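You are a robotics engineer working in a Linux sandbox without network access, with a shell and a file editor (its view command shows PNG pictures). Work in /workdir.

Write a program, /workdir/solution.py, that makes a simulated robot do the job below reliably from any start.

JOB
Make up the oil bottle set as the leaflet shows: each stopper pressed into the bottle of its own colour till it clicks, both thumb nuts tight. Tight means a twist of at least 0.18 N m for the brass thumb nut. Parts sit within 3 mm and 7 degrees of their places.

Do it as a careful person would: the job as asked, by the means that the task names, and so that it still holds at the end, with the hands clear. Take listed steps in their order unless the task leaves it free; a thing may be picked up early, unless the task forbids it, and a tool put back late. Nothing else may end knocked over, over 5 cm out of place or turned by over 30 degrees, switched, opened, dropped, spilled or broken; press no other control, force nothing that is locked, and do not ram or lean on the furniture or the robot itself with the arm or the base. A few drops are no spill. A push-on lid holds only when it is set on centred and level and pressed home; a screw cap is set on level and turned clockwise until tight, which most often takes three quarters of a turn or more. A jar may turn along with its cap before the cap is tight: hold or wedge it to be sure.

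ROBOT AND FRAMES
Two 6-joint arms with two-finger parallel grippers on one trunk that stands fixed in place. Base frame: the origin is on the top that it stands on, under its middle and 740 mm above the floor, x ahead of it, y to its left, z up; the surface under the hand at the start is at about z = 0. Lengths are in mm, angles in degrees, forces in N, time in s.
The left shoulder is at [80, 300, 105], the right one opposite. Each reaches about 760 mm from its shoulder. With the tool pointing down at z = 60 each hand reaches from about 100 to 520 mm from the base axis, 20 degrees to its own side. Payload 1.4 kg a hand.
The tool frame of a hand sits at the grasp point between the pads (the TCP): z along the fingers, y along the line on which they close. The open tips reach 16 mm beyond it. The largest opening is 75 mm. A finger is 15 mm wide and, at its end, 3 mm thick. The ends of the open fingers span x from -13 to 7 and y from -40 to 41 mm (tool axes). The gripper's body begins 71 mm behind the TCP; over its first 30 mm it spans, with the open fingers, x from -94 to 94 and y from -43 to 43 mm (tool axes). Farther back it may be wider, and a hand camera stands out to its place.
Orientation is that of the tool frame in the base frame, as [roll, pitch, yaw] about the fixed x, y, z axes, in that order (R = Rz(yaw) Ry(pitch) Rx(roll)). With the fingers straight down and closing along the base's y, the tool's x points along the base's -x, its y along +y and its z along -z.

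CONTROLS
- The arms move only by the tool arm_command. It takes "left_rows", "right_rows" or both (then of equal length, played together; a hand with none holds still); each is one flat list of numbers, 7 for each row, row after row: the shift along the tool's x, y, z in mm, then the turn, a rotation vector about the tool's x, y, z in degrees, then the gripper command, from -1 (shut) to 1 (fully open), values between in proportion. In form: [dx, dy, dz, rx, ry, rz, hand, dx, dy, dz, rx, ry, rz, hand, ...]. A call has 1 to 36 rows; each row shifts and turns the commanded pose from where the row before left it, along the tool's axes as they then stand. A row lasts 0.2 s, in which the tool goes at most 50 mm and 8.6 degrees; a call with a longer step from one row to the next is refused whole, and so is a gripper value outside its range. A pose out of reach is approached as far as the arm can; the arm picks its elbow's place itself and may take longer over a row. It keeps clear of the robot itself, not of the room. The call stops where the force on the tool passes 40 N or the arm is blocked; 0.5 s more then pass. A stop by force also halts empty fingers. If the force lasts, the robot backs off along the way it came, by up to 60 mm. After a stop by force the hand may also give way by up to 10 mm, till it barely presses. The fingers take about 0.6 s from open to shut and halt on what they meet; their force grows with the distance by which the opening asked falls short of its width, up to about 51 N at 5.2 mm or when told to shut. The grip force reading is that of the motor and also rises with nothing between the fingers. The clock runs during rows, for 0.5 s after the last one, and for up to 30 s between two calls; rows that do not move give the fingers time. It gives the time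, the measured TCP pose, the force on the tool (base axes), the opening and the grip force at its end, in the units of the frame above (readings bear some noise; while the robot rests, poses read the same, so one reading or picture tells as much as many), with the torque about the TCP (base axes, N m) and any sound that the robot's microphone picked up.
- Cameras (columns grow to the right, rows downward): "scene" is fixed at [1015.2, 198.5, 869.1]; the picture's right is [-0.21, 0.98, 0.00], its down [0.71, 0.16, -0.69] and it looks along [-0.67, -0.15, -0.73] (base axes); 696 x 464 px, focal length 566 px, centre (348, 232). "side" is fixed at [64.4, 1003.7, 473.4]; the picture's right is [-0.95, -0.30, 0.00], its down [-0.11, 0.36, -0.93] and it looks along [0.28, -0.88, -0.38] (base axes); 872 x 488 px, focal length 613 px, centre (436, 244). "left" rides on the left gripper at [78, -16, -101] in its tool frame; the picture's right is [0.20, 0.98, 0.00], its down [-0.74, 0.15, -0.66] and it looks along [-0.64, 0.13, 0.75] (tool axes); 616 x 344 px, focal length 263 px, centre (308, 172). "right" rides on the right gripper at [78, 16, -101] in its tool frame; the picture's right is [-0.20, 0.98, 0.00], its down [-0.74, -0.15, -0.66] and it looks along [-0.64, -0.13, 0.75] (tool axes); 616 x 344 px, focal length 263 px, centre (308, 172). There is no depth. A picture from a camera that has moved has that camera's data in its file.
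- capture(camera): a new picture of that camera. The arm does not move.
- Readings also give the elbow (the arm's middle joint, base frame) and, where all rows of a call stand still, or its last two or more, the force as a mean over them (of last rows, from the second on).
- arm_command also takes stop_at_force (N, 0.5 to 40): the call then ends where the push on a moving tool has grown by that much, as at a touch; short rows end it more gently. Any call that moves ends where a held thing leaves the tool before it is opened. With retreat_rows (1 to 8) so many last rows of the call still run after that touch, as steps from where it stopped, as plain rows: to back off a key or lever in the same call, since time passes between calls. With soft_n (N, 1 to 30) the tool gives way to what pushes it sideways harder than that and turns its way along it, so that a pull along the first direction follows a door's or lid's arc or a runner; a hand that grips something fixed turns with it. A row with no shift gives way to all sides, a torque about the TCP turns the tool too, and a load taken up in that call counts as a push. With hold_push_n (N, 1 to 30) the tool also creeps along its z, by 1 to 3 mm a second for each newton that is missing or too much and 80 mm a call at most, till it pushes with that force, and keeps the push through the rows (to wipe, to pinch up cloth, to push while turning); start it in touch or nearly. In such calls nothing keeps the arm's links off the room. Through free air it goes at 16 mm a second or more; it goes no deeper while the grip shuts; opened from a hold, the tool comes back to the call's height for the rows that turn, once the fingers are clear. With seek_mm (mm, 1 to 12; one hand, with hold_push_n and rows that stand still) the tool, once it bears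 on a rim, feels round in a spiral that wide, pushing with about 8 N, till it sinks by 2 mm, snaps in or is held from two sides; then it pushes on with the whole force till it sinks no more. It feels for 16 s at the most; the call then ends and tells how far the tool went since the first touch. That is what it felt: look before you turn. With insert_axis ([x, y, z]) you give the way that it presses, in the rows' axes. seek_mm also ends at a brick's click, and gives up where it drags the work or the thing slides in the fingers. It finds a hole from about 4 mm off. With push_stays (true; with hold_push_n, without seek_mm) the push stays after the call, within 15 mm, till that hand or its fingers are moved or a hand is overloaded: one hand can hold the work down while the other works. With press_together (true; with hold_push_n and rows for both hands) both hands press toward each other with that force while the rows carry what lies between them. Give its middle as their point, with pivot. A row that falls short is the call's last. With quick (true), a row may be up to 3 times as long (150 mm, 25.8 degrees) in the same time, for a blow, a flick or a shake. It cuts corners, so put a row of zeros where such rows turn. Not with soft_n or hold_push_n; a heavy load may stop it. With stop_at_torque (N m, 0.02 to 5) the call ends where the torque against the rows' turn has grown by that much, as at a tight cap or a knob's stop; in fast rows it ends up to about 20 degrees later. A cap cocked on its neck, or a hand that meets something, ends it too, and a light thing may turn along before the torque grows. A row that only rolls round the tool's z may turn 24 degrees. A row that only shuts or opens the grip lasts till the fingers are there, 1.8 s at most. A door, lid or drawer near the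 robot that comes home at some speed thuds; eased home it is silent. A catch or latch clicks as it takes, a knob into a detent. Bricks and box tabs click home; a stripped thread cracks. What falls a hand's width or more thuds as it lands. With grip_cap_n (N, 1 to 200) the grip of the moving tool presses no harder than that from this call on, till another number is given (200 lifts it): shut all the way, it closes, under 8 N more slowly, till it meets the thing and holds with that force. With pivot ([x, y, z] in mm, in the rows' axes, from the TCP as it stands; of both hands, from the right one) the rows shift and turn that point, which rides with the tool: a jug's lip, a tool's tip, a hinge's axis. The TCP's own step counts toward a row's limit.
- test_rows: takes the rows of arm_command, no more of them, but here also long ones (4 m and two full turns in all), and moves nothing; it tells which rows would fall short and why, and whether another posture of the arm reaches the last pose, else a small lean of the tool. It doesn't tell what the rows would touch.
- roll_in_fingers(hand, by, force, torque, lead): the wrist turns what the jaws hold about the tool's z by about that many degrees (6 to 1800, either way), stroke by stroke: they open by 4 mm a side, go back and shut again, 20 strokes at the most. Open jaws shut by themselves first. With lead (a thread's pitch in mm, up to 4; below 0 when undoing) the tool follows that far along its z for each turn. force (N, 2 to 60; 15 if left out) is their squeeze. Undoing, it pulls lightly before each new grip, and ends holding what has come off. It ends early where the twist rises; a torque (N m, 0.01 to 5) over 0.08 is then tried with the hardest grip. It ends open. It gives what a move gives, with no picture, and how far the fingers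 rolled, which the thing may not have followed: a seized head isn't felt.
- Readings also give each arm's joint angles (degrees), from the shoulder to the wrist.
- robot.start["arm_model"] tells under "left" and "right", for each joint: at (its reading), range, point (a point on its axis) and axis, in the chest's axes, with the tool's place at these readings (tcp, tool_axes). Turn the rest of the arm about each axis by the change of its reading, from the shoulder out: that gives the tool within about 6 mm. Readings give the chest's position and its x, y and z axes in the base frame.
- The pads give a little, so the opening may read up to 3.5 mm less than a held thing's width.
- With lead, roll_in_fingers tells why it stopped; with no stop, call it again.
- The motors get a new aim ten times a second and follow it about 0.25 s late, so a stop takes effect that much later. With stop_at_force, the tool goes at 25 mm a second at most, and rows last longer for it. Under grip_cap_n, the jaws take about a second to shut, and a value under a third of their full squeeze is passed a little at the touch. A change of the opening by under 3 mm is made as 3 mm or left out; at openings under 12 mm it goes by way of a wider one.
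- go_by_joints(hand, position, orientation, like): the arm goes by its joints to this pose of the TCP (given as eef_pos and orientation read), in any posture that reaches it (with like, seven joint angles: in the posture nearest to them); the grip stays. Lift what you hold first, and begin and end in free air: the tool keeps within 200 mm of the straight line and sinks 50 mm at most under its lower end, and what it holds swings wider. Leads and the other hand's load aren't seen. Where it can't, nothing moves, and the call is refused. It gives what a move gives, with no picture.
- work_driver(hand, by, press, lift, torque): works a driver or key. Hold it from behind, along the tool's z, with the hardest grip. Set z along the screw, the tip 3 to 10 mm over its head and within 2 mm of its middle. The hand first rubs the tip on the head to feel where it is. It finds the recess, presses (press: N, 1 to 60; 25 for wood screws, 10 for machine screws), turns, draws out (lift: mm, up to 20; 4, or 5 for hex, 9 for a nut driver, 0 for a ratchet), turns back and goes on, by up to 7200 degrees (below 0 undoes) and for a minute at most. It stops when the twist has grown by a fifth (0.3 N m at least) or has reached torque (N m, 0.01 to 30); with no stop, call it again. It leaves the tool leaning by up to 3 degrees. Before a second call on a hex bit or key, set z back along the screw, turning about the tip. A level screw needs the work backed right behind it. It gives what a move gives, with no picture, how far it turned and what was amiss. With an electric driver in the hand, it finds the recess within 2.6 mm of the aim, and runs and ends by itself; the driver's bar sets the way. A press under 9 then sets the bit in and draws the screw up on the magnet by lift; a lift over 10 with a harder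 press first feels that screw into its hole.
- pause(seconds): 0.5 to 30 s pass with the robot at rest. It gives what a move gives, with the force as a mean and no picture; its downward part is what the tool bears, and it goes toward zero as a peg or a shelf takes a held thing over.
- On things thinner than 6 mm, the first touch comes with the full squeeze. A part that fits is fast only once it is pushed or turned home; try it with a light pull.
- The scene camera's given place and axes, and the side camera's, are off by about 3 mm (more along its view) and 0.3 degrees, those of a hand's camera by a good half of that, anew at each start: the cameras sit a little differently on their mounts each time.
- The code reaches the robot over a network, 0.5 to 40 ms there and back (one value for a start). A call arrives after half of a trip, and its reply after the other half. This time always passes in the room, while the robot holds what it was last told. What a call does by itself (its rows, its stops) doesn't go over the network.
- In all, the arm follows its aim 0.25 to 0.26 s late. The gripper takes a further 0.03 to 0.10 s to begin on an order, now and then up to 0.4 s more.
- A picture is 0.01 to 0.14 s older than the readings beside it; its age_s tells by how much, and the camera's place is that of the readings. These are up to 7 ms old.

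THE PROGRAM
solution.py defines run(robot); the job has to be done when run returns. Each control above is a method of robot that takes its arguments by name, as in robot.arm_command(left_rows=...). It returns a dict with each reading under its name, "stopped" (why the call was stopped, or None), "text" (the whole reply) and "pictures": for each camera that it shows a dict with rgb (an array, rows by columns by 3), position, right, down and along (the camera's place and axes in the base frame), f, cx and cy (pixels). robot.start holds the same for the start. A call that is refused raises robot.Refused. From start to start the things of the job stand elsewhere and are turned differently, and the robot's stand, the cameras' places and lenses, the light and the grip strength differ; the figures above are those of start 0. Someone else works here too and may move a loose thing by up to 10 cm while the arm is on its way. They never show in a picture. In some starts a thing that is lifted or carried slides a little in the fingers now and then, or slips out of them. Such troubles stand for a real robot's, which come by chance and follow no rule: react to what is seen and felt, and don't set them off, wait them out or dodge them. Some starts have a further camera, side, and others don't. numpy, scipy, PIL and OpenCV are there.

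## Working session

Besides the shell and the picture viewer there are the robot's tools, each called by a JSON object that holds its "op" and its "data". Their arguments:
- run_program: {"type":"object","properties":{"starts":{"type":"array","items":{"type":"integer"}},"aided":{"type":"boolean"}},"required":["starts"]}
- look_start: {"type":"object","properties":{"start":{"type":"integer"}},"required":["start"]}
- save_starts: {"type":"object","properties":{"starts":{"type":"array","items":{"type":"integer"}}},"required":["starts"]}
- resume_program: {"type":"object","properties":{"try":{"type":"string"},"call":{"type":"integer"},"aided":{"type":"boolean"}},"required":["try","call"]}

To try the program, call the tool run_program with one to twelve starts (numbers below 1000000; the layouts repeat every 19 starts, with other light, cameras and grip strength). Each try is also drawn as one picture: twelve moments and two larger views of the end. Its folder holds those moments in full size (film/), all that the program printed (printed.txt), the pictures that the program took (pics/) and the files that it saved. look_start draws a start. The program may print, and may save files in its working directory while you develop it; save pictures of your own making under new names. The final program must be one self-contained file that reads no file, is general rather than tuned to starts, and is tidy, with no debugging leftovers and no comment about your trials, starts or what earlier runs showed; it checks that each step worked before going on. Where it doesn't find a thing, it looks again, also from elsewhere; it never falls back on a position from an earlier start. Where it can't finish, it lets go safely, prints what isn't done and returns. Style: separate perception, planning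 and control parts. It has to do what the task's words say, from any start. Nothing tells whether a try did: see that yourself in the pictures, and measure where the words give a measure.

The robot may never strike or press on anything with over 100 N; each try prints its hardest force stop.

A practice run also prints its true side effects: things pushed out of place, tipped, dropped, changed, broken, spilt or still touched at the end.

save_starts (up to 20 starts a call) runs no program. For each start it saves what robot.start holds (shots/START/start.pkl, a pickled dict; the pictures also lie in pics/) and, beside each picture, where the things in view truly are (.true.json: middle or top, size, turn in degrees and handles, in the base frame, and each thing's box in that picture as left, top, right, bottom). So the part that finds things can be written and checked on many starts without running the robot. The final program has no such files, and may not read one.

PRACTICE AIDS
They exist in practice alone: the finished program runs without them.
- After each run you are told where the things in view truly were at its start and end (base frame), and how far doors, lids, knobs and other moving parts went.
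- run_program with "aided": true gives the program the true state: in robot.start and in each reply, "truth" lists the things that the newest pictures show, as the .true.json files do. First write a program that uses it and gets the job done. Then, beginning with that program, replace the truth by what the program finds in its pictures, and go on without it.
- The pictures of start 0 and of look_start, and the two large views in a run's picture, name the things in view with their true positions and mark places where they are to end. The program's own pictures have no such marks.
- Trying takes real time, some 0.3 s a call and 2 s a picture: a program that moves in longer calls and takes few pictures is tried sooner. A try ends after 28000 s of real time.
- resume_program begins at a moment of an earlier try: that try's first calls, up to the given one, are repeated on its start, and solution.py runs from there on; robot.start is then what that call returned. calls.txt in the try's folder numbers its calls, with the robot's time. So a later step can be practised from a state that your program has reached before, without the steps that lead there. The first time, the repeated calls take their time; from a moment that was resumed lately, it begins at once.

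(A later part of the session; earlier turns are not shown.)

```bash
cd /workdir; ls; ls src dev runs; wc -l src/*.py dev/*.py; cat src/a_head.py src/b_shapes.py
```

```text
dev
pics
runs
shots
solution.py
src
start0
v
dev:
__pycache__
base0.py
boxpose.py
bp2.pkl
bp4.pkl
bp5.pkl
by1.py
cams.pkl
cfg.py
col.pkl
col1.py
crop.py
dbg.py
det1.py
dv.py
ed.py
err1.py
err2.py
exp.py
fit1.py
fit2.py
fs1.py
fs2.py
fs3.py
fz1.py
fz2.py
g1.py
g2.py
g3.py
h1.py
kin0.py
lay.pkl
lay.py
lb1.py
lg1.py
lg2.py
lib.py
lt.py
m.py
mont.py
notes.pkl
ortho.py
ov.py
par.json
pd1.py
pj.py
plot.py
pr1.py
pr2.py
pr3.py
pr4.py
px.py
rec.py
rp.py
sc.pkl
sc1.py
sc2.py
sc3.py
shapes1.py
shapes2.py
sim.py
sv.py
sw1.py
t1.py
t2.py
t3.py
th.py
tmp_paint.py
tr.py

runs:
002_start0
003_start0
004_start0
005_start2
005_start4
005_start5
006_start4
007_start4
008_start4
008_start7
009_start0
009_start1
009_start13
009_start15
009_start3
009_start6
009_start7
009_start8
010_start1
011_start4
012_start11
013_start11
014_start11
015_start11
016_start11
017_start11
018_start11
019_start11
020_start11
021_start11
022_start11
023_start11
024_start11
025_start11
026_start11
027_start11
028_start11
029_start11
030_start11

src:
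a_head.py
b_shapes.py
c_arm.py
d_belief.py
e_vision.py
f_world.py
g_plan.py
g_quest.py
h_control.py
j_job.py
k_flow.py
   109 src/a_head.py
   323 src/b_shapes.py
   146 src/c_arm.py
   182 src/d_belief.py
   307 src/e_vision.py
   341 src/f_world.py
   134 src/g_plan.py
   389 src/g_quest.py
   102 src/h_control.py
   321 src/j_job.py
   201 src/k_flow.py
    67 dev/base0.py
    39 dev/boxpose.py
    20 dev/by1.py
     1 dev/cfg.py
    47 dev/col1.py
     7 dev/crop.py
    35 dev/dbg.py
    28 dev/det1.py
    19 dev/dv.py
     7 dev/ed.py
    20 dev/err1.py
    30 dev/err2.py
    10 dev/exp.py
    91 dev/fit1.py
    34 dev/fit2.py
    18 dev/fs1.py
    41 dev/fs2.py
    77 dev/fs3.py
    22 dev/fz1.py
    18 dev/fz2.py
    16 dev/g1.py
    19 dev/g2.py
    18 dev/g3.py
     8 dev/h1.py
    14 dev/kin0.py
    21 dev/lay.py
    26 dev/lb1.py
    14 dev/lg1.py
    17 dev/lg2.py
     3 dev/lib.py
     6 dev/lt.py
    13 dev/m.py
    17 dev/mont.py
    12 dev/ortho.py
    11 dev/ov.py
    13 dev/pd1.py
    19 dev/pj.py
    15 dev/plot.py
    24 dev/pr1.py
    26 dev/pr2.py
     7 dev/pr3.py
    65 dev/pr4.py
    36 dev/px.py
    24 dev/rec.py
    27 dev/rp.py
    22 dev/sc1.py
    22 dev/sc2.py
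    18 dev/sc3.py
    13 dev/shapes1.py
    36 dev/shapes2.py
    38 dev/sim.py
    12 dev/sv.py
    13 dev/sw1.py
     8 dev/t1.py
     9 dev/t2.py
    13 dev/t3.py
     9 dev/th.py
     1 dev/tmp_paint.py
    13 dev/tr.py
  3884 total
"""Makes up the oil bottle set."""
import collections
import functools
import itertools
import re

import cv2
import numpy as np
from scipy.linalg import block_diag
from scipy.sparse.csgraph import dijkstra
from scipy.spatial import ConvexHull
from scipy.spatial.distance import cdist
from scipy.spatial.transform import Rotation

# ======================================================================
# Geometry
# ======================================================================
RAD = np.pi / 180
UP = np.array([0.0, 0.0, 1.0])


def unit(v):
    v = np.asarray(v, float)
    return v / np.maximum(np.linalg.norm(v, axis=-1, keepdims=True), 1e-12)


def dot(a, b):
    return (a * b).sum(-1)


def rot(vector):
    return Rotation.from_rotvec(np.array(vector, float)).as_matrix()


def rotvec(matrix):
    return Rotation.from_matrix(matrix).as_rotvec()


def frame(rotation=None, place=(0, 0, 0)):
    """A 4 x 4 pose (or a stack of them)."""
    rotation = np.eye(3) if rotation is None else rotation
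    place = np.asarray(place, float)
    pose = np.zeros(np.broadcast_shapes(rotation.shape[:-2], place.shape[:-1]) + (4, 4))
    pose[..., :3, :3] = rotation
    pose[..., :3, 3] = place
    pose[..., 3, 3] = 1
    return pose


def shift(x=0.0, y=0.0, z=0.0):
    return frame(None, (x, y, z))


def turn(axis, angle):
    """The pose of a turn about coordinate axis 0, 1 or 2."""
    pose = np.zeros(np.shape(angle) + (4, 4)) + np.eye(4)
    i, j = (axis + 1) % 3, (axis + 2) % 3
    pose[..., i, i] = pose[..., j, j] = np.cos(angle)
    pose[..., j, i], pose[..., i, j] = np.sin(angle), -np.sin(angle)
    return pose


def inverse(pose):
    back = np.swapaxes(pose[..., :3, :3], -1, -2)
    return frame(back, -(back @ pose[..., :3, 3:])[..., 0])


def carry(pose, points):
    """Points taken from a pose's own axes into those of its parent."""
    points = np.asarray(points, float)
    if points.ndim == 1:
        return pose[..., :3, :3] @ points + pose[..., :3, 3]
    return points @ np.swapaxes(pose[..., :3, :3], -1, -2) + pose[..., None, :3, 3]


def nudged(pose, step):
    """The pose after a step (turn, shift) given in its own axes."""
    return pose @ frame(rot(step[:3]), step[3:])


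def step_between(first, second):
    """The step (turn, shift) in the first pose's axes that leads to the second."""
    change = inverse(first) @ second
    return np.concatenate([rotvec(change[..., :3, :3]), change[..., :3, 3]], -1)


def yaw_of(pose):
    return np.arctan2(pose[1, 0], pose[0, 0])


def wrapped(angle, period=2 * np.pi):
    return (angle + period / 2) % period - period / 2


def adjoint(pose):
    """Takes a step in a pose's own axes into those of its parent."""
    rotation = pose[:3, :3]
    return np.block([[rotation, np.zeros((3, 3))],
                     [np.cross(pose[:3, 3], rotation.T).T, rotation]])


def spread(degrees, millimetres):
    """The covariance of a step with these standard deviations."""
    return np.diag(np.r_[np.ones(3) * degrees * RAD, np.ones(3) * millimetres] ** 2)


def moved(pose, by):
    """The pose shifted along its parent's axes."""
    return frame(None, by) @ pose
# ======================================================================
# Shapes of the parts
# ======================================================================
class Solid:
    """A convex piece of a shape."""

    def __init__(self, points):
        self.points = np.asarray(points, float)
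        planes = ConvexHull(self.points).equations
        self.planes = planes[np.unique(planes.round(4), axis=0, return_index=True)[1]]
        self.middle = (self.points.min(0) + self.points.max(0)) / 2
        self.radius = np.linalg.norm(self.points - self.middle, axis=1).max()

    def depth(self, points):
        """About the distance of points from the surface, below zero inside."""
        return (points @ self.planes[:, :3].T + self.planes[:, 3]).max(-1)

    def hides(self, points, eye, grow):
        """Which points the piece, grown by so many mm, hides from the eye."""
        sight = eye - points
        part = np.clip(dot(self.middle - points, sight) / dot(sight, sight), 0, 1)
        miss = points + part[:, None] * sight - self.middle
        hidden = dot(miss, miss) < (self.radius + abs(grow)) ** 2
        if hidden.any():
            start = points[hidden] @ self.planes[:, :3].T + self.planes[:, 3] - grow
            rate = sight[hidden] @ self.planes[:, :3].T
            cross = -start / np.where(np.abs(rate) < 1e-9, 1e-9, rate)
            enter = np.where(rate <= -1e-9, cross, 0).max(1)
            leave = np.where(rate > -1e-9, cross, 1).min(1)
            hidden[hidden] = np.maximum(enter, 0) < np.minimum(leave, 1)
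        return hidden


def corners(low, high):
    return np.array(list(itertools.product(*zip(low, high))), float)


def circle(count):
    angle = (np.arange(count) + 0.5) * 2 * np.pi / count
    return np.stack([np.cos(angle), np.sin(angle), 0 * angle], 1)


def section(count, square):
    """Outward directions round a circle or a rounded square, and the square's own points."""
    out = circle(count)
    if not square:
        return out, 0 * out
    corner, flat = out[:count // 4:2], np.linspace(0.8, -0.8, 7)[:, None]
    out = np.vstack([corner, 0 * flat + (0, 1, 0)])
    flat = np.vstack([np.sign(corner), flat * (1, 0, 0) + (0, 1, 0)])
    return [np.vstack(carry(turn(2, np.arange(4) * np.pi / 2), part)) for part in (out, flat)]


def mirrored(low, high, axes=(0, 1)):
    signs = itertools.product(*[(1, -1) if k in axes else (1,) for k in range(3)])
    return [(np.multiply(low, sign), np.multiply(high, sign)) for sign in signs]


class Shape:
    """Solids, sharp edges and smooth skins of a thing, in its own axes.

    An edge sample is a row of point, tangent, the normals of its two faces and
    its paint.  A skin is a grid of points with their normals."""

    def __init__(self):
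        self.solids, self.skins = [], []
        self.edges = np.zeros((0, 13))

    def _edge(self, points, tangent, first, second, paint):
        rows = np.broadcast_arrays(points, tangent, first, second)
        rows = np.hstack([*rows, np.full((len(points), 1), PAINTS.index(paint))])
        self.edges = np.vstack([self.edges, rows])

    def boxes(self, boxes, paint, spacing=3.0):
        """Adds boxes (low corner, high corner) as one piece, without seams."""
        solids = [Solid(corners(*box)) for box in boxes]
        self.solids += solids
        axes = np.eye(3)
        for box, along, sides in itertools.product(boxes, range(3), np.ndindex(2, 2)):
            low, high = np.sort(np.array(box, float), axis=0)
            count = max(1, int((high - low)[along] / spacing))
            points = np.zeros((count, 3))
            points[:, along] = low[along] + (np.arange(count) + 0.5) * (high - low)[along] / count
            normals = []
            for axis, side in zip(((along + 1) % 3, (along + 2) % 3), sides):
                points[:, axis] = (low, high)[side][axis]
                normals.append(axes[axis] * (2 * side - 1))
            filled = [np.min([s.depth(points + 0.2 * (a * normals[0] + b * normals[1]))
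                              for s in solids], 0) < 0 for a, b in ((1, -1), (-1, 1), (1, 1))]
            self._edge(points[~np.any(filled, 0)], axes[along], *normals, paint)
            for k in (0, 1):
                hollow = filled[k] & filled[2] & ~filled[1 - k]
                self._edge(points[hollow], axes[along], -normals[k], normals[1 - k], "crease")
        return self

    def rim(self, radius, z, first, second, paint, at=(0, 0, 0), square=0.0):
        """Adds a round edge between two faces with normals (outward, up)."""
        out, flat = section(4 * int(np.clip(radius * 0.8, 4, 14)), square)
        points = np.add(at, radius * out + square * flat + z * UP)
        faces = [out * a + UP * b for a, b in (first, second)]
        self._edge(points, np.cross(UP, out), *faces, paint)
        return self

    def turned(self, profile, paint, at=(0, 0, 0)):
        """Adds a turned body.  Its profile runs up the outside in rows of radius, height
        and, where the section is a rounded square, half the length of its flats."""
        rows = np.array([(*row, 0)[:3] for row in profile], float)
        run = np.diff(rows, axis=0)
        normal = unit(np.stack([run[:, 1], -run[:, 0] - run[:, 2]], 1))
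        sharp = dot(normal[:-1], normal[1:]) < np.cos(48 * RAD)
        for k in np.flatnonzero(sharp):
            convex = normal[k, 0] * normal[k + 1, 1] > normal[k, 1] * normal[k + 1, 0]
            self.rim(*rows[k + 1, :2], normal[k], normal[k + 1], paint if convex else "crease",
                     at, rows[k + 1, 2])
        out, flat = section(48, rows[:, 2].any())
        for piece in np.split(np.arange(len(run)), np.flatnonzero(sharp) + 1):
            levels = []
            for k in piece:
                count = max(2, int(np.hypot(*run[k, :2]) / 2.0))
                levels += [rows[k] + run[k] * (n + 0.5) / count for n in range(count)]
            radius, z, square = np.array(levels).T[:, :, None, None]
            if np.ptp(z) > 1 and radius.max() > 0 and run[piece, 1].sum() > 0:
                grid = np.add(at, radius * out + square * flat + z * UP)
                rise = np.gradient(grid, axis=0)
                self.skins.append((grid, unit(np.cross(np.cross(UP, out), rise)),
                                   PAINTS.index(paint)))
        return self

    def plug(self, profile, at=(0, 0, 0)):
        """Adds the convex solid round a turned profile."""
        out = circle(16)
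        self.solids.append(Solid(np.vstack([
            np.add(at, row[0] * out + row[1] * UP + (*row, 0)[2] * np.sign(out))
            for row in profile])))
        return self

    def tube(self, inner, outer, low, high):
        out = circle(12)
        for pair in zip(out, np.roll(out, 1, 0)):
            self.solids.append(Solid([r * o + z * UP for o in pair for r in (inner * 1.03, outer)
                                      for z in (low, high)]))
        return self

    def join(self, other, at):
        """Adds the solids and sharp edges of another shape."""
        self.solids += [Solid(solid.points + at) for solid in other.solids]
        self.edges = np.vstack([self.edges, other.edges + np.r_[at, np.zeros(10)]])
        return self

    def outline(self, eye):
        """The edges that face an eye: points, the normals of the planes through them and the
        eye (pointing off the thing), their paints, and whether each lies on the silhouette."""
        points, tangent, first, second = (self.edges[:, k:k + 3] for k in (0, 3, 6, 9))
        paint = self.edges[:, 12].astype(int)
        sight = unit(eye - points)
        facing = np.stack([dot(first, sight), dot(second, sight)])
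        hollow = paint == PAINTS.index("crease")
        seen = np.where(hollow, facing.min(0) > 0.15, facing.max(0) > 0.02)
        seen &= (facing.min(0) < 0.02) | (facing.min(0) > 0.12)
        across = np.cross(tangent, sight)
        seen &= dot(across, across) > 0.04
        across = unit(across) * np.where(dot(across, first + second) < 0, -1, 1)[:, None]
        found = [(points[seen], across[seen], paint[seen], (facing.min(0) < 0.02)[seen])]
        for grid, normal, colour in self.skins:
            lean = dot(normal, eye - grid)
            for axis in (0, 1):
                here = np.nonzero(lean * np.roll(lean, -1, axis) < 0)
                if axis == 0:
                    here = tuple(index[here[0] < len(lean) - 1] for index in here)
                beside = list(here)
                beside[axis] = (here[axis] + 1) % lean.shape[axis]
                beside = tuple(beside)
                part = (lean[here] / (lean[here] - lean[beside]))[:, None]
                found.append((grid[here] + part * (grid[beside] - grid[here]),
                              unit(normal[here] + part * (normal[beside] - normal[here])),
                              np.full(len(part), colour), np.ones(len(part), bool)))
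        return [np.concatenate(column) for column in zip(*found)]


PAINTS = ("crease", "oak", "beech", "brass", "pale", "dark", "green", "blue", "black", "white")
STUDS = (-82, 82)


def caddy_shape():
    boxes = [((-94, -68, 0), (94, 68, 9)),
             *mirrored((2.6, 57, 1), (68, 68, 45)), *mirrored((-9, 62.6, 1), (9, 68, 45), [1]),
             *mirrored((57, 3.4, 1), (68, 68, 45)), *mirrored((62.6, -9, 1), (68, 9, 45), [0]),
             *mirrored((73.4, -10.5, 1), (90.8, 10.5, 184.2), [0])]
    shape, stud = Shape().boxes(boxes, "oak"), [(2.9, 184.2), (2.9, 208), (2.1, 209.1), (0, 209.1)]
    for x in STUDS:
        shape.turned(stud, "brass", (x, 0, 0)).plug(stud[:3], (x, 0, 0))
    return shape


def bottle_shape(paint):
    body = [(7.5, 2.5, 17.3), (7.5, 81, 17.3), (7.6, 85.5, 16.6), (8.5, 89, 13), (12, 94.5, 1.5)]
    neck = [(11.8, 97), (11.8, 128), (8.5, 128), (8.5, 100)]
    return (Shape().turned([(0, 2.5, 17.3), *body, *neck], paint).plug(body)
            .tube(8.5, 11.8, 92, 128))


def ring_shape(inner, outer, low, high, paint):
    middle = (inner, (low + high) / 2)
    profile = [middle, (inner, low), (outer, low), (outer, high), (inner, high), middle]
    return Shape().turned(profile, paint).tube(inner, outer, low, high)


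def nut_shape():
    boss = [(0, 0), (6.6, 0), (6.6, 4)]
    return ring_shape(3.2, 12.7, 4, 16, "brass").turned(boss, "brass").plug(boss[1:])


def stopper_shape(paint):
    head, cork = [(13.1, 0), (13.1, 12.8), (8.5, 17.6)], [(5.9, -16), (7.9, -12.6), (7.9, 0)]
    return (Shape().turned([(7.9, 0), *head, (0, 18)], paint).turned([(0, -16), *cork], "oak")
            .plug(head).plug(cork))


def divider_shape(half, slot, band, paint):
    return Shape().boxes([((-61.5, -half, band[0]), (61.5, half, band[1])),
                          *mirrored((slot, -half, 0), (61.5, half, 56), [0])], paint)


def bar_shape(size, holes, radius, paint):
    shape = Shape().boxes([(np.multiply(size, (-0.5, -0.5, 0)), np.multiply(size, (0.5, 0.5, 1)))],
                          paint)
    for x in holes:
        shape.rim(radius, size[2], (0, 1), (-1, 0), paint, (x, 0, 0))
    return shape


def rest_shape():
    return Shape().boxes([((-66.7, -21.7, 0), (66.7, 21.7, 4)),
                          *mirrored((53.2, -21.7, 1), (66.7, 21.7, 23), [0])], "beech")


def leaflet_shape():
    shape = Shape().boxes([((-211, 0, 0), (211, 2, 299))], "white", 8)
    return shape.join(Shape().boxes([((78, -0.5, 12), (175, 0, 83))], "oak", 5), (0, 0, 0))


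class Kind:
    """A sort of thing.

    hull: boxes (low corner, high corner, radius of the upright edges) that hold it.
    rests: its poses on the table, but for their place and turn.
    turns: how many turns about its own z look alike.
    mark: a point of it and the paint that shows there."""

    def __init__(self, shape, hull, turns, mark, rests=(np.eye(4),), carries=(), most_lean=0,
                 weight=0.1):
        self.shape, self.turns, self.mark, self.rests = shape, turns, mark, rests
        self.most_lean, self.weight = most_lean, weight
        low, high, self.rounding = (np.array(column, float) for column in zip(*hull))
        self.middles, self.halves = (low + high) / 2, np.abs(high - low) / 2
        self.bounds = corners((self.middles - self.halves).min(0), (self.middles + self.halves).max(0))
        self.middle, self.size = self.bounds.mean(0), np.linalg.norm(np.ptp(self.bounds, axis=0))
        self.carries, self.loaded = carries, Shape().join(shape, (0, 0, 0)) if carries else shape
        for name, at in carries:
            self.loaded.join(KINDS[name].shape, at)

    def balls(self):
        """Balls (middle, radius) that roughly fill the hull."""
        balls = []
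        for middle, half in zip(self.middles, self.halves):
            radius = max(half.min(), half.max() / 9)
            spans = [np.linspace(-h, h, int(h / radius + 1.7)) for h in np.maximum(half - radius, 0)]
            balls += [(*(middle + at), radius * 1.1) for at in itertools.product(*spans)]
        return np.array(balls)

    def distance(self, points):
        """How far points in its axes lie outside the hull."""
        out = np.abs(points[..., None, :] - self.middles) - self.halves
        flat = out[..., :2] + self.rounding[:, None]
        flat = (np.linalg.norm(np.maximum(flat, 0), axis=-1) + np.minimum(flat.max(-1), 0)
                - self.rounding)
        high = out[..., 2]
        return (np.hypot(np.maximum(flat, 0), np.maximum(high, 0))
                + np.minimum(np.maximum(flat, high), 0)).min(-1)


def block(x, y, low, high, rounding=0, at=0):
    return (at - x, -y, low), (at + x, y, high), rounding


def disc(radius, low, high, at=0):
    return block(radius, radius, low, high, radius, at)


COLOURS = ("black", "green", "blue", "white")
KINDS = {}
KINDS["caddy"] = Kind(caddy_shape(), [
    block(94, 68, 0, 9), *[(*box, 0) for box in mirrored((57, -68, 0), (68, 68, 45), [0])
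                           + mirrored((-68, 57, 0), (68, 68, 45), [1])],
    *[block(9, 10.5, 0, 184.2, 0, x) for x in STUDS], *[disc(3, 184, 209, x) for x in STUDS]],
    2, ((0, 0, 30), "oak"), most_lean=15, weight=3.8)
KINDS["pale divider"] = Kind(divider_shape(3, 2.6, (0, 28), "pale"), [block(61.5, 3, 0, 56)],
                             2, ((0, 0, 20), "pale"), [shift(z=3) @ turn(0, np.pi / 2)])
KINDS["dark divider"] = Kind(divider_shape(2, 3.6, (28, 56), "dark"), [block(61.5, 2, 0, 56)],
                             2, ((0, 0, 36), "dark"), [shift(z=2) @ turn(0, np.pi / 2)])
KINDS["handle"] = Kind(bar_shape((192, 22, 12), STUDS, 4, "oak"), [block(96, 11, 0, 12)],
                       2, ((0, 0, 6), "oak"), weight=0.4)
KINDS["rack"] = Kind(bar_shape((150, 90, 20), (), 0, "beech"), [block(75, 45, 0, 20)],
                     1, ((0, 0, 20), "beech"),
                     carries=(("pale divider", (0, -24, 6)), ("dark divider", (0, 24, 6))))
KINDS["rest"] = Kind(rest_shape(), [block(67, 22, 0, 4), block(7, 22, 0, 23, 0, -60),
                                    block(7, 22, 0, 23, 0, 60)],
                     2, ((0, 0, 29), "oak"), carries=(("handle", (0, 0, 23)),))
KINDS["block"] = Kind(bar_shape((210, 40, 24), (-78, -26, 26, 78), 9.5, "beech"),
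                      [block(105, 20, 0, 24)], 2, ((0, 0, 24), "beech"))
KINDS["leaflet"] = Kind(leaflet_shape(), [((-212, -2, -5), (212, 30, 300), 0)],
                        1, ((126, 0, 48), "oak"), [turn(0, -29.5 * RAD)])
KINDS["collar"] = Kind(ring_shape(13.8, 19.9, 0, 11, "oak"), [disc(20, 0, 11)], 24, ((0, 0, 8), "oak"))
KINDS["nut"] = Kind(nut_shape(), [disc(13, 0, 16)], 24, ((0, 0, 12), "brass"), weight=0.4)
for _colour in COLOURS:
    KINDS[_colour + " bottle"] = Kind(
        bottle_shape(_colour), [block(25, 25, 0, 87, 7), block(19, 19, 80, 93, 10), disc(12, 90, 128)],
        4, ((0, 0, 50), _colour), most_lean=35, weight=2.3)
    KINDS[_colour + " stopper"] = Kind(
        stopper_shape(_colour), [disc(13.2, 0, 18), disc(8, -16, 0)], 24,
        ((0, 0, -8), "oak") if _colour in ("white", "black") else ((0, 0, 8), _colour),
        [shift(z=13.3) @ turn(1, 93 * RAD), shift(z=12.4) @ turn(1, 69 * RAD)])
```

```bash
cd /workdir; cat src/c_arm.py src/d_belief.py
```

```text
# ======================================================================
# The arms' geometry
# ======================================================================
SIDES = {"left": 1, "right": -1}
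JOINT_AXES = (2, 1, 1, 1, 0, 2)
JOINT_POINTS = np.array([[60, 0, 0], [80, 0, 105], [80, 0, 369.05], [325, 0, 429],
                         [325, 0, 355], [325, 0, 355]])
TOOL_AT_ZERO = frame(np.diag([-1.0, 1.0, -1.0]), (281, 0, 188.7))
JOINT_LOW = np.array([-148, -88, -66, -178, -88, -118]) * RAD
JOINT_HIGH = np.array([148, 118, 85, -2, 88, 118]) * RAD
STIFFNESS = np.array([80, 80, 80, 10, 10, 10])
LINK_MASSES = ((1, (80, 0, 240), 1.2), (2, (210, 0, 415), 1.0), (3, (335, 0, 400), 0.45),
               (4, (325, 0, 340), 0.4), (5, (320, 0, 270), 0.7))


def link_poses(side, joints):
    """How far each link is moved from its place at zero angles."""
    pose, poses = shift(y=300 * side), []
    for k, (axis, point) in enumerate(zip(JOINT_AXES, JOINT_POINTS)):
        step = turn(axis, joints[..., k])
        step[..., :3, 3] = point - step[..., :3, :3] @ point
        pose = pose @ step
        poses.append(pose)
    return poses


def tool_pose(side, joints):
    return link_poses(side, joints)[-1] @ TOOL_AT_ZERO


def joints_for(side, pose):
    """The joint angles for a tool pose, whatever their ranges; NaN out of reach."""
    wrist = carry(pose @ inverse(TOOL_AT_ZERO), JOINT_POINTS[5]) - (60, 300 * side, 0)
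    swing = np.arctan2(wrist[..., 1], wrist[..., 0])
    rest = (turn(2, -swing) @ pose @ inverse(TOOL_AT_ZERO))[..., :3, :3]
    pitch = np.arctan2(rest[..., 0, 2], rest[..., 2, 2])
    out = np.hypot(wrist[..., 0], wrist[..., 1]) + 74 * np.sin(pitch) - 20
    up = wrist[..., 2] + 74 * np.cos(pitch) - 105
    upper, fore = 264.05, np.hypot(245, 59.95)
    bend = (out ** 2 + up ** 2 - upper ** 2 - fore ** 2) / (2 * upper * fore)
    bend = np.arccos(np.where(np.abs(bend) < 0.99, bend, np.nan))
    lift = np.arctan2(out, up) - np.arctan2(fore * np.sin(bend), upper + fore * np.cos(bend))
    elbow = bend - np.arctan2(245, 59.95)
    return np.stack([swing, lift, elbow, wrapped(pitch - lift - elbow + 1.5) - 1.5,
                     np.arcsin(np.clip(-rest[..., 1, 2], -1, 1)),
                     np.arctan2(rest[..., 1, 0], rest[..., 1, 1])], -1)


def joint_room(joints):
    """The least distance of a joint from the end of its range, or of the wrist from the first
    joint's axis; far below zero out of reach."""
    room = np.minimum(joints - JOINT_LOW, JOINT_HIGH - joints).min(-1)
    lift, fore, pitch = np.moveaxis(np.cumsum(joints[..., 1:4], -1), -1, 0)
    out = 20 + 264 * np.sin(lift) + 245 * np.cos(fore) + 60 * np.sin(fore) - 74 * np.sin(pitch)
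    return np.nan_to_num(np.minimum(room, (out - 45) / 300), nan=-9)


def joint_effects(side, joints):
    """The tool's step, in its own axes, for a turn of each joint."""
    links = link_poses(side, joints)
    back = inverse(links[-1] @ TOOL_AT_ZERO)
    return np.stack([adjoint(back @ link @ shift(*point))[:, axis]
                     for link, axis, point in zip(links, JOINT_AXES, JOINT_POINTS)], 1)


def weight_torques(side, joints):
    """The torque of the arm's own weight at each joint, in N m."""
    links = link_poses(side, joints)
    torques = np.zeros(joints.shape)
    total = moment = 0
    for k, place, mass in LINK_MASSES[::-1]:
        total, moment = total + mass, moment + mass * carry(links[k], place)
        lever = moment - total * carry(links[k], JOINT_POINTS[k])
        axis = links[k][..., :3, JOINT_AXES[k]]
        torques[..., k] = 0.00981 * (axis[..., 1] * lever[..., 0] - axis[..., 0] * lever[..., 1])
    return torques


def giving_way(side, joints, force, twist=(0, 0, 0)):
    """How far the soft joints give way to a force (N) and a twist (N m) on the tool."""
    links = link_poses(side, joints)
    tip = carry(links[-1], TOOL_AT_ZERO[:3, 3])
    return np.stack([dot(link[..., :3, axis], np.cross(tip - carry(link, point), force) / 1000 + twist)
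                     for link, axis, point in zip(links, JOINT_AXES, JOINT_POINTS)], -1) / STIFFNESS


def finger_corners(opening, side):
    """The corners of one finger in the tool's axes."""
    return np.array([(x, side * (opening / 2 + y), z) for x, inner, outer, z in (
        (7, 0, 2.5, 12), (-5, 0, 2.5, 12), (7, 1, 6, -16), (-30, 1, 6, -16),
        (7, 3, 23, -54), (-62, 3, 23, -54), (7, 3, 23, -72), (-62, 3, 23, -72))
        for y in (inner, outer)])


def gripper_solids(opening):
    """What of the gripper blocks its own camera's view."""
    reach = max(opening / 2 + 23, 44)
    return [Solid(finger_corners(opening, -1)), Solid(finger_corners(opening, 1)),
            Solid(corners((-90, -reach, -90), (7, reach, -66)))]


def chain_of_balls(start, end, count, radius):
    return np.c_[np.linspace(start, end, count), np.full(count, radius)]


LINK_BALLS = (
    (1, chain_of_balls((80, 0, 140), (80, 0, 369), 7, 48)),
    (2, np.vstack([chain_of_balls((100, 0, 400), (140, 0, 429), 2, 50),
                   chain_of_balls((180, 0, 429), (325, 0, 429), 5, 45)])),
    (3, np.array([(375, 0, 400, 40), (375, 0, 355, 42), (395, 0, 355, 42)])),
    (4, np.array([(325, 0, 355, 42)])))
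LINK_COUNT = sum(len(balls) for _, balls in LINK_BALLS)


@functools.lru_cache(64)
def hand_balls(side, opening):
    """Balls (middle, radius) that cover a hand, in the tool's axes, with a little to spare."""
    balls = [chain_of_balls((-44, 0, -105), (-44, 0, -140), 3, 33), [(-82, 0, -95, 19)],
             chain_of_balls((-8, -4 * side, -132), (68, -15 * side, -116), 14, 5.5),
             [(82, -17 * side, -105, 26)]]
    balls += [chain_of_balls((-81, y, -76), (-3, y, -76), 5, 15) for y in (-32, -11, 11, 32)]
    for z, back, half, count in ((13.5, -4, 1.6, 4), (7, -8, 2.2, 4), (0, -13, 2.8, 5),
                                 (-8, -19, 3.4, 5), (-17, -25, 4.5, 5), (-28, -33, 7, 4),
                                 (-41, -42, 10, 4), (-57, -85, 13, 6)):
        y = opening / 2 + half - 0.04 * z
        balls += [chain_of_balls((8 - half, s * y, z), (back, s * y, z), count, half) for s in (-1, 1)]
    return np.vstack(balls)


def arm_balls(side, joints, held):
    """The middles and radii of the balls over an arm's links and of those that its tool holds."""
    links = link_poses(side, joints)
    parts = [(links[k], balls) for k, balls in LINK_BALLS] + [(links[5] @ TOOL_AT_ZERO, held)]
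    return (np.concatenate([carry(pose, balls[:, :3]) for pose, balls in parts], -2),
            np.concatenate([balls[:, 3] for _, balls in parts]))


def room_to_itself(side, joints):
    """How far the open hand stays from where the robot holds it off its own base and upper arm."""
    links, balls = link_poses(side, joints), hand_balls(side, 75)
    balls = balls[(balls[:, 3] > 6) | (balls[:, 2] > 10)]
    hand = links[5] @ TOOL_AT_ZERO
    plate = np.abs(carry(hand, balls[:, :3]) - (60, 300 * side, 0)) - (36, 100, 20)
    upper = np.abs(carry(inverse(links[1]) @ hand, balls[:, :3]) - (80, 0, 200)) - (0, 0, 170)
    return np.minimum(*[(np.linalg.norm(np.maximum(out, 0), axis=-1) - balls[:, 3]).min(-1) - margin
                        for out, margin in ((plate, 35), (upper, 50))])
# ======================================================================
# Perception: what is known about the arms, the cameras and the things
# ======================================================================
class Belief:
    """One Kalman filter over the errors of all poses."""

    def __init__(self):
        self.covariance = np.zeros((0, 0))
        self.nodes = []

    def enrol(self, node, covariance):
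        start = len(self.covariance)
        self.covariance = block_diag(self.covariance, covariance)
        self.nodes.append(node)
        return slice(start, len(self.covariance))

    def between(self, first, second):
        """The second node's pose in the first's axes (None: the room's), and its derivative."""
        pose, change = second.locate()
        if first is None:
            return pose, change
        base, base_change = first.locate()
        pose = inverse(base) @ pose
        return pose, change - adjoint(inverse(pose)) @ base_change

    def expect(self, first, second):
        """The second node's pose in the first's axes, and its covariance."""
        pose, change = self.between(first, second)
        return pose, change @ self.covariance @ change.T

    def observe(self, first, second, pose, information, pull=np.zeros(6)):
        """Takes in a measured pose of the second node in the first's axes.  A step x from
        that pose costs x information x / 2 - pull x."""
        total = np.zeros(len(self.covariance))
        for _ in range(3):
            now, change = self.between(first, second)
            shared = self.covariance @ change.T
            gain = shared @ np.linalg.inv(np.eye(6) + information @ change @ shared)
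            step = gain @ (pull - information @ (step_between(pose, now) - change @ total)) - total
            total += step
            for node in self.nodes:
                node.correct(step[node.slot])
            if np.abs(change @ step)[:3].max() < 0.3 * RAD:
                break
        self.covariance -= gain @ information @ shared.T
        self.covariance = (self.covariance + self.covariance.T) / 2

    def loosen(self, node, covariance):
        self.covariance[node.slot, node.slot] += covariance

    def reset(self, node, parent, pose, covariance):
        node.parent, node.pose = parent, pose
        self.covariance[node.slot] = self.covariance[:, node.slot] = 0
        self.loosen(node, covariance)

    def recast(self, node, change):
        """Moves a node's own axes by a pose."""
        node.pose, back = node.pose @ change, adjoint(inverse(change))
        self.covariance[node.slot] = back @ self.covariance[node.slot]
        self.covariance[:, node.slot] = self.covariance[:, node.slot] @ back.T
        node.freedom = back @ node.freedom @ back.T

    def hand_over(self, node, parent):
        """From now on the node rides on this parent."""
        node.pose, change = self.between(parent, node)
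        node.parent = parent
        self.covariance[node.slot] = change @ self.covariance
        self.covariance[:, node.slot] = self.covariance @ change.T


class Node:
    """A pose in the filter.  It rides on its parent, or stands in the room."""

    def __init__(self, belief, parent, pose, covariance):
        self.belief, self.parent, self.pose = belief, parent, pose
        self.slot = belief.enrol(self, covariance)

    def locate(self):
        """The pose in the room, and its derivative by the filter's state."""
        if self.parent is None:
            pose, change = self.pose, np.zeros((6, len(self.belief.covariance)))
        else:
            pose, change = self.parent.locate()
            pose, change = pose @ self.pose, adjoint(inverse(self.pose)) @ change
        change[:, self.slot] += np.eye(6)
        return pose, change

    def where(self):
        return self.pose if self.parent is None else self.parent.where() @ self.pose

    def correct(self, step):
        if step.any():
            self.pose = nudged(self.pose, step)


class Arm:
    """An arm's readings, and by how much its tool truly lies off them.

    The errors are, six of each: the joints' zeros, their sag under weight, their slack
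    (which changes as they move), the base's pose and the tool's pose (which has slack too)."""

    ZERO = np.array([2.5, 1.5, 0.7, 1.8, 2.8, 1.8]) * RAD
    SAG = np.array([0, 0.09, 0.15, 0.3, 0.6, 0]) * RAD
    SLACK = np.r_[np.array([0.1, 0.1, 0.1, 0.15, 0.2, 0.25]) * RAD, [0.05 * RAD] * 3, [0.7] * 3]

    def __init__(self, belief, name, readings):
        self.belief, self.name, self.side = belief, name, SIDES[name]
        self.errors = np.r_[np.zeros(6), self.SAG, np.zeros(18)]
        self.slot = belief.enrol(self, block_diag(
            np.diag(np.r_[self.ZERO, 0.7 * self.SAG] ** 2), spread(0.35, 2.5),
            np.diag(self.SLACK ** 2)))
        self.joints = self.memo = None
        self.read(readings)

    def read(self, readings):
        """Takes in new readings; the slack is the less known the farther the joints went."""
        value = {key[len(self.name) + 1:]: item for key, item in readings.items()
                 if key.startswith(self.name + "_")}
        joints = (np.array(value["joint angles"])[[0, 1, 3, 4, 5, 6]] - (0, 0, 90, 90, 90, 0)) * RAD
        joints *= (-self.side, 1, 1, 1, self.side, self.side)
        if self.joints is not None:
            way = np.linalg.norm(joints - self.joints) / RAD
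            self.unsettle(way / 40 + min(way, 2) / 25)
        self.joints, self.memo = joints, None
        self.reading = frame(Rotation.from_euler("xyz", value["orientation"], degrees=True)
                             .as_matrix(), value["eef_pos"])
        self.opening, self.force = value["opening"], np.array(value["force"])
        self.torque = np.array(value["wrist_torque"])

    def unsettle(self, amount):
        kept = np.exp(-amount)
        slack = slice(self.slot.start + 18, self.slot.stop)
        self.errors[18:] *= kept
        self.belief.covariance[slack] *= kept
        self.belief.covariance[:, slack] *= kept
        self.belief.covariance[slack, slack] += np.diag(self.SLACK ** 2) * (1 - kept ** 2)
        self.memo = None

    def strain(self, millimetres):
        """Allows for the links' giving way to a push by about so much."""
        tool = slice(self.slot.start + 24, self.slot.stop)
        self.belief.covariance[tool, tool] += level_spread(
            self.where(), millimetres / 6, np.array([0.5, 0.5, 1]) * millimetres)

    def bent(self, joints):
        """The true angles at these readings."""
        zero, sag, _, slack, _ = self.errors.reshape(5, 6)
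        return joints + zero + sag * weight_torques(self.side, joints) + slack

    def base(self):
        return nudged(shift(300), self.errors[12:18]) @ shift(-300)

    def tool_at(self, joints):
        return nudged(self.base() @ tool_pose(self.side, self.bent(joints)), self.errors[24:])

    def joints_to(self, pose):
        """The readings at which the tool truly has this pose."""
        pose = inverse(self.base()) @ pose @ inverse(nudged(np.eye(4), self.errors[24:]))
        true = joints = joints_for(self.side, pose)
        for _ in range(2):
            known = np.nan_to_num(joints)
            joints = true + known - self.bent(known)
        return joints

    def where(self):
        if self.memo is None:
            self.memo = (self.tool_at(self.joints) @ inverse(tool_pose(self.side, self.joints))
                         @ self.reading)
        return self.memo

    def locate(self):
        pose = self.where()
        effects = joint_effects(self.side, self.bent(self.joints))
        change = np.zeros((6, len(self.belief.covariance)))
        change[:, self.slot] = np.hstack([
            effects, effects * weight_torques(self.side, self.joints),
            adjoint(inverse(pose) @ shift(300)), effects, np.eye(6)])
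        return pose, change

    def correct(self, step):
        self.errors += step
        self.memo = None
```

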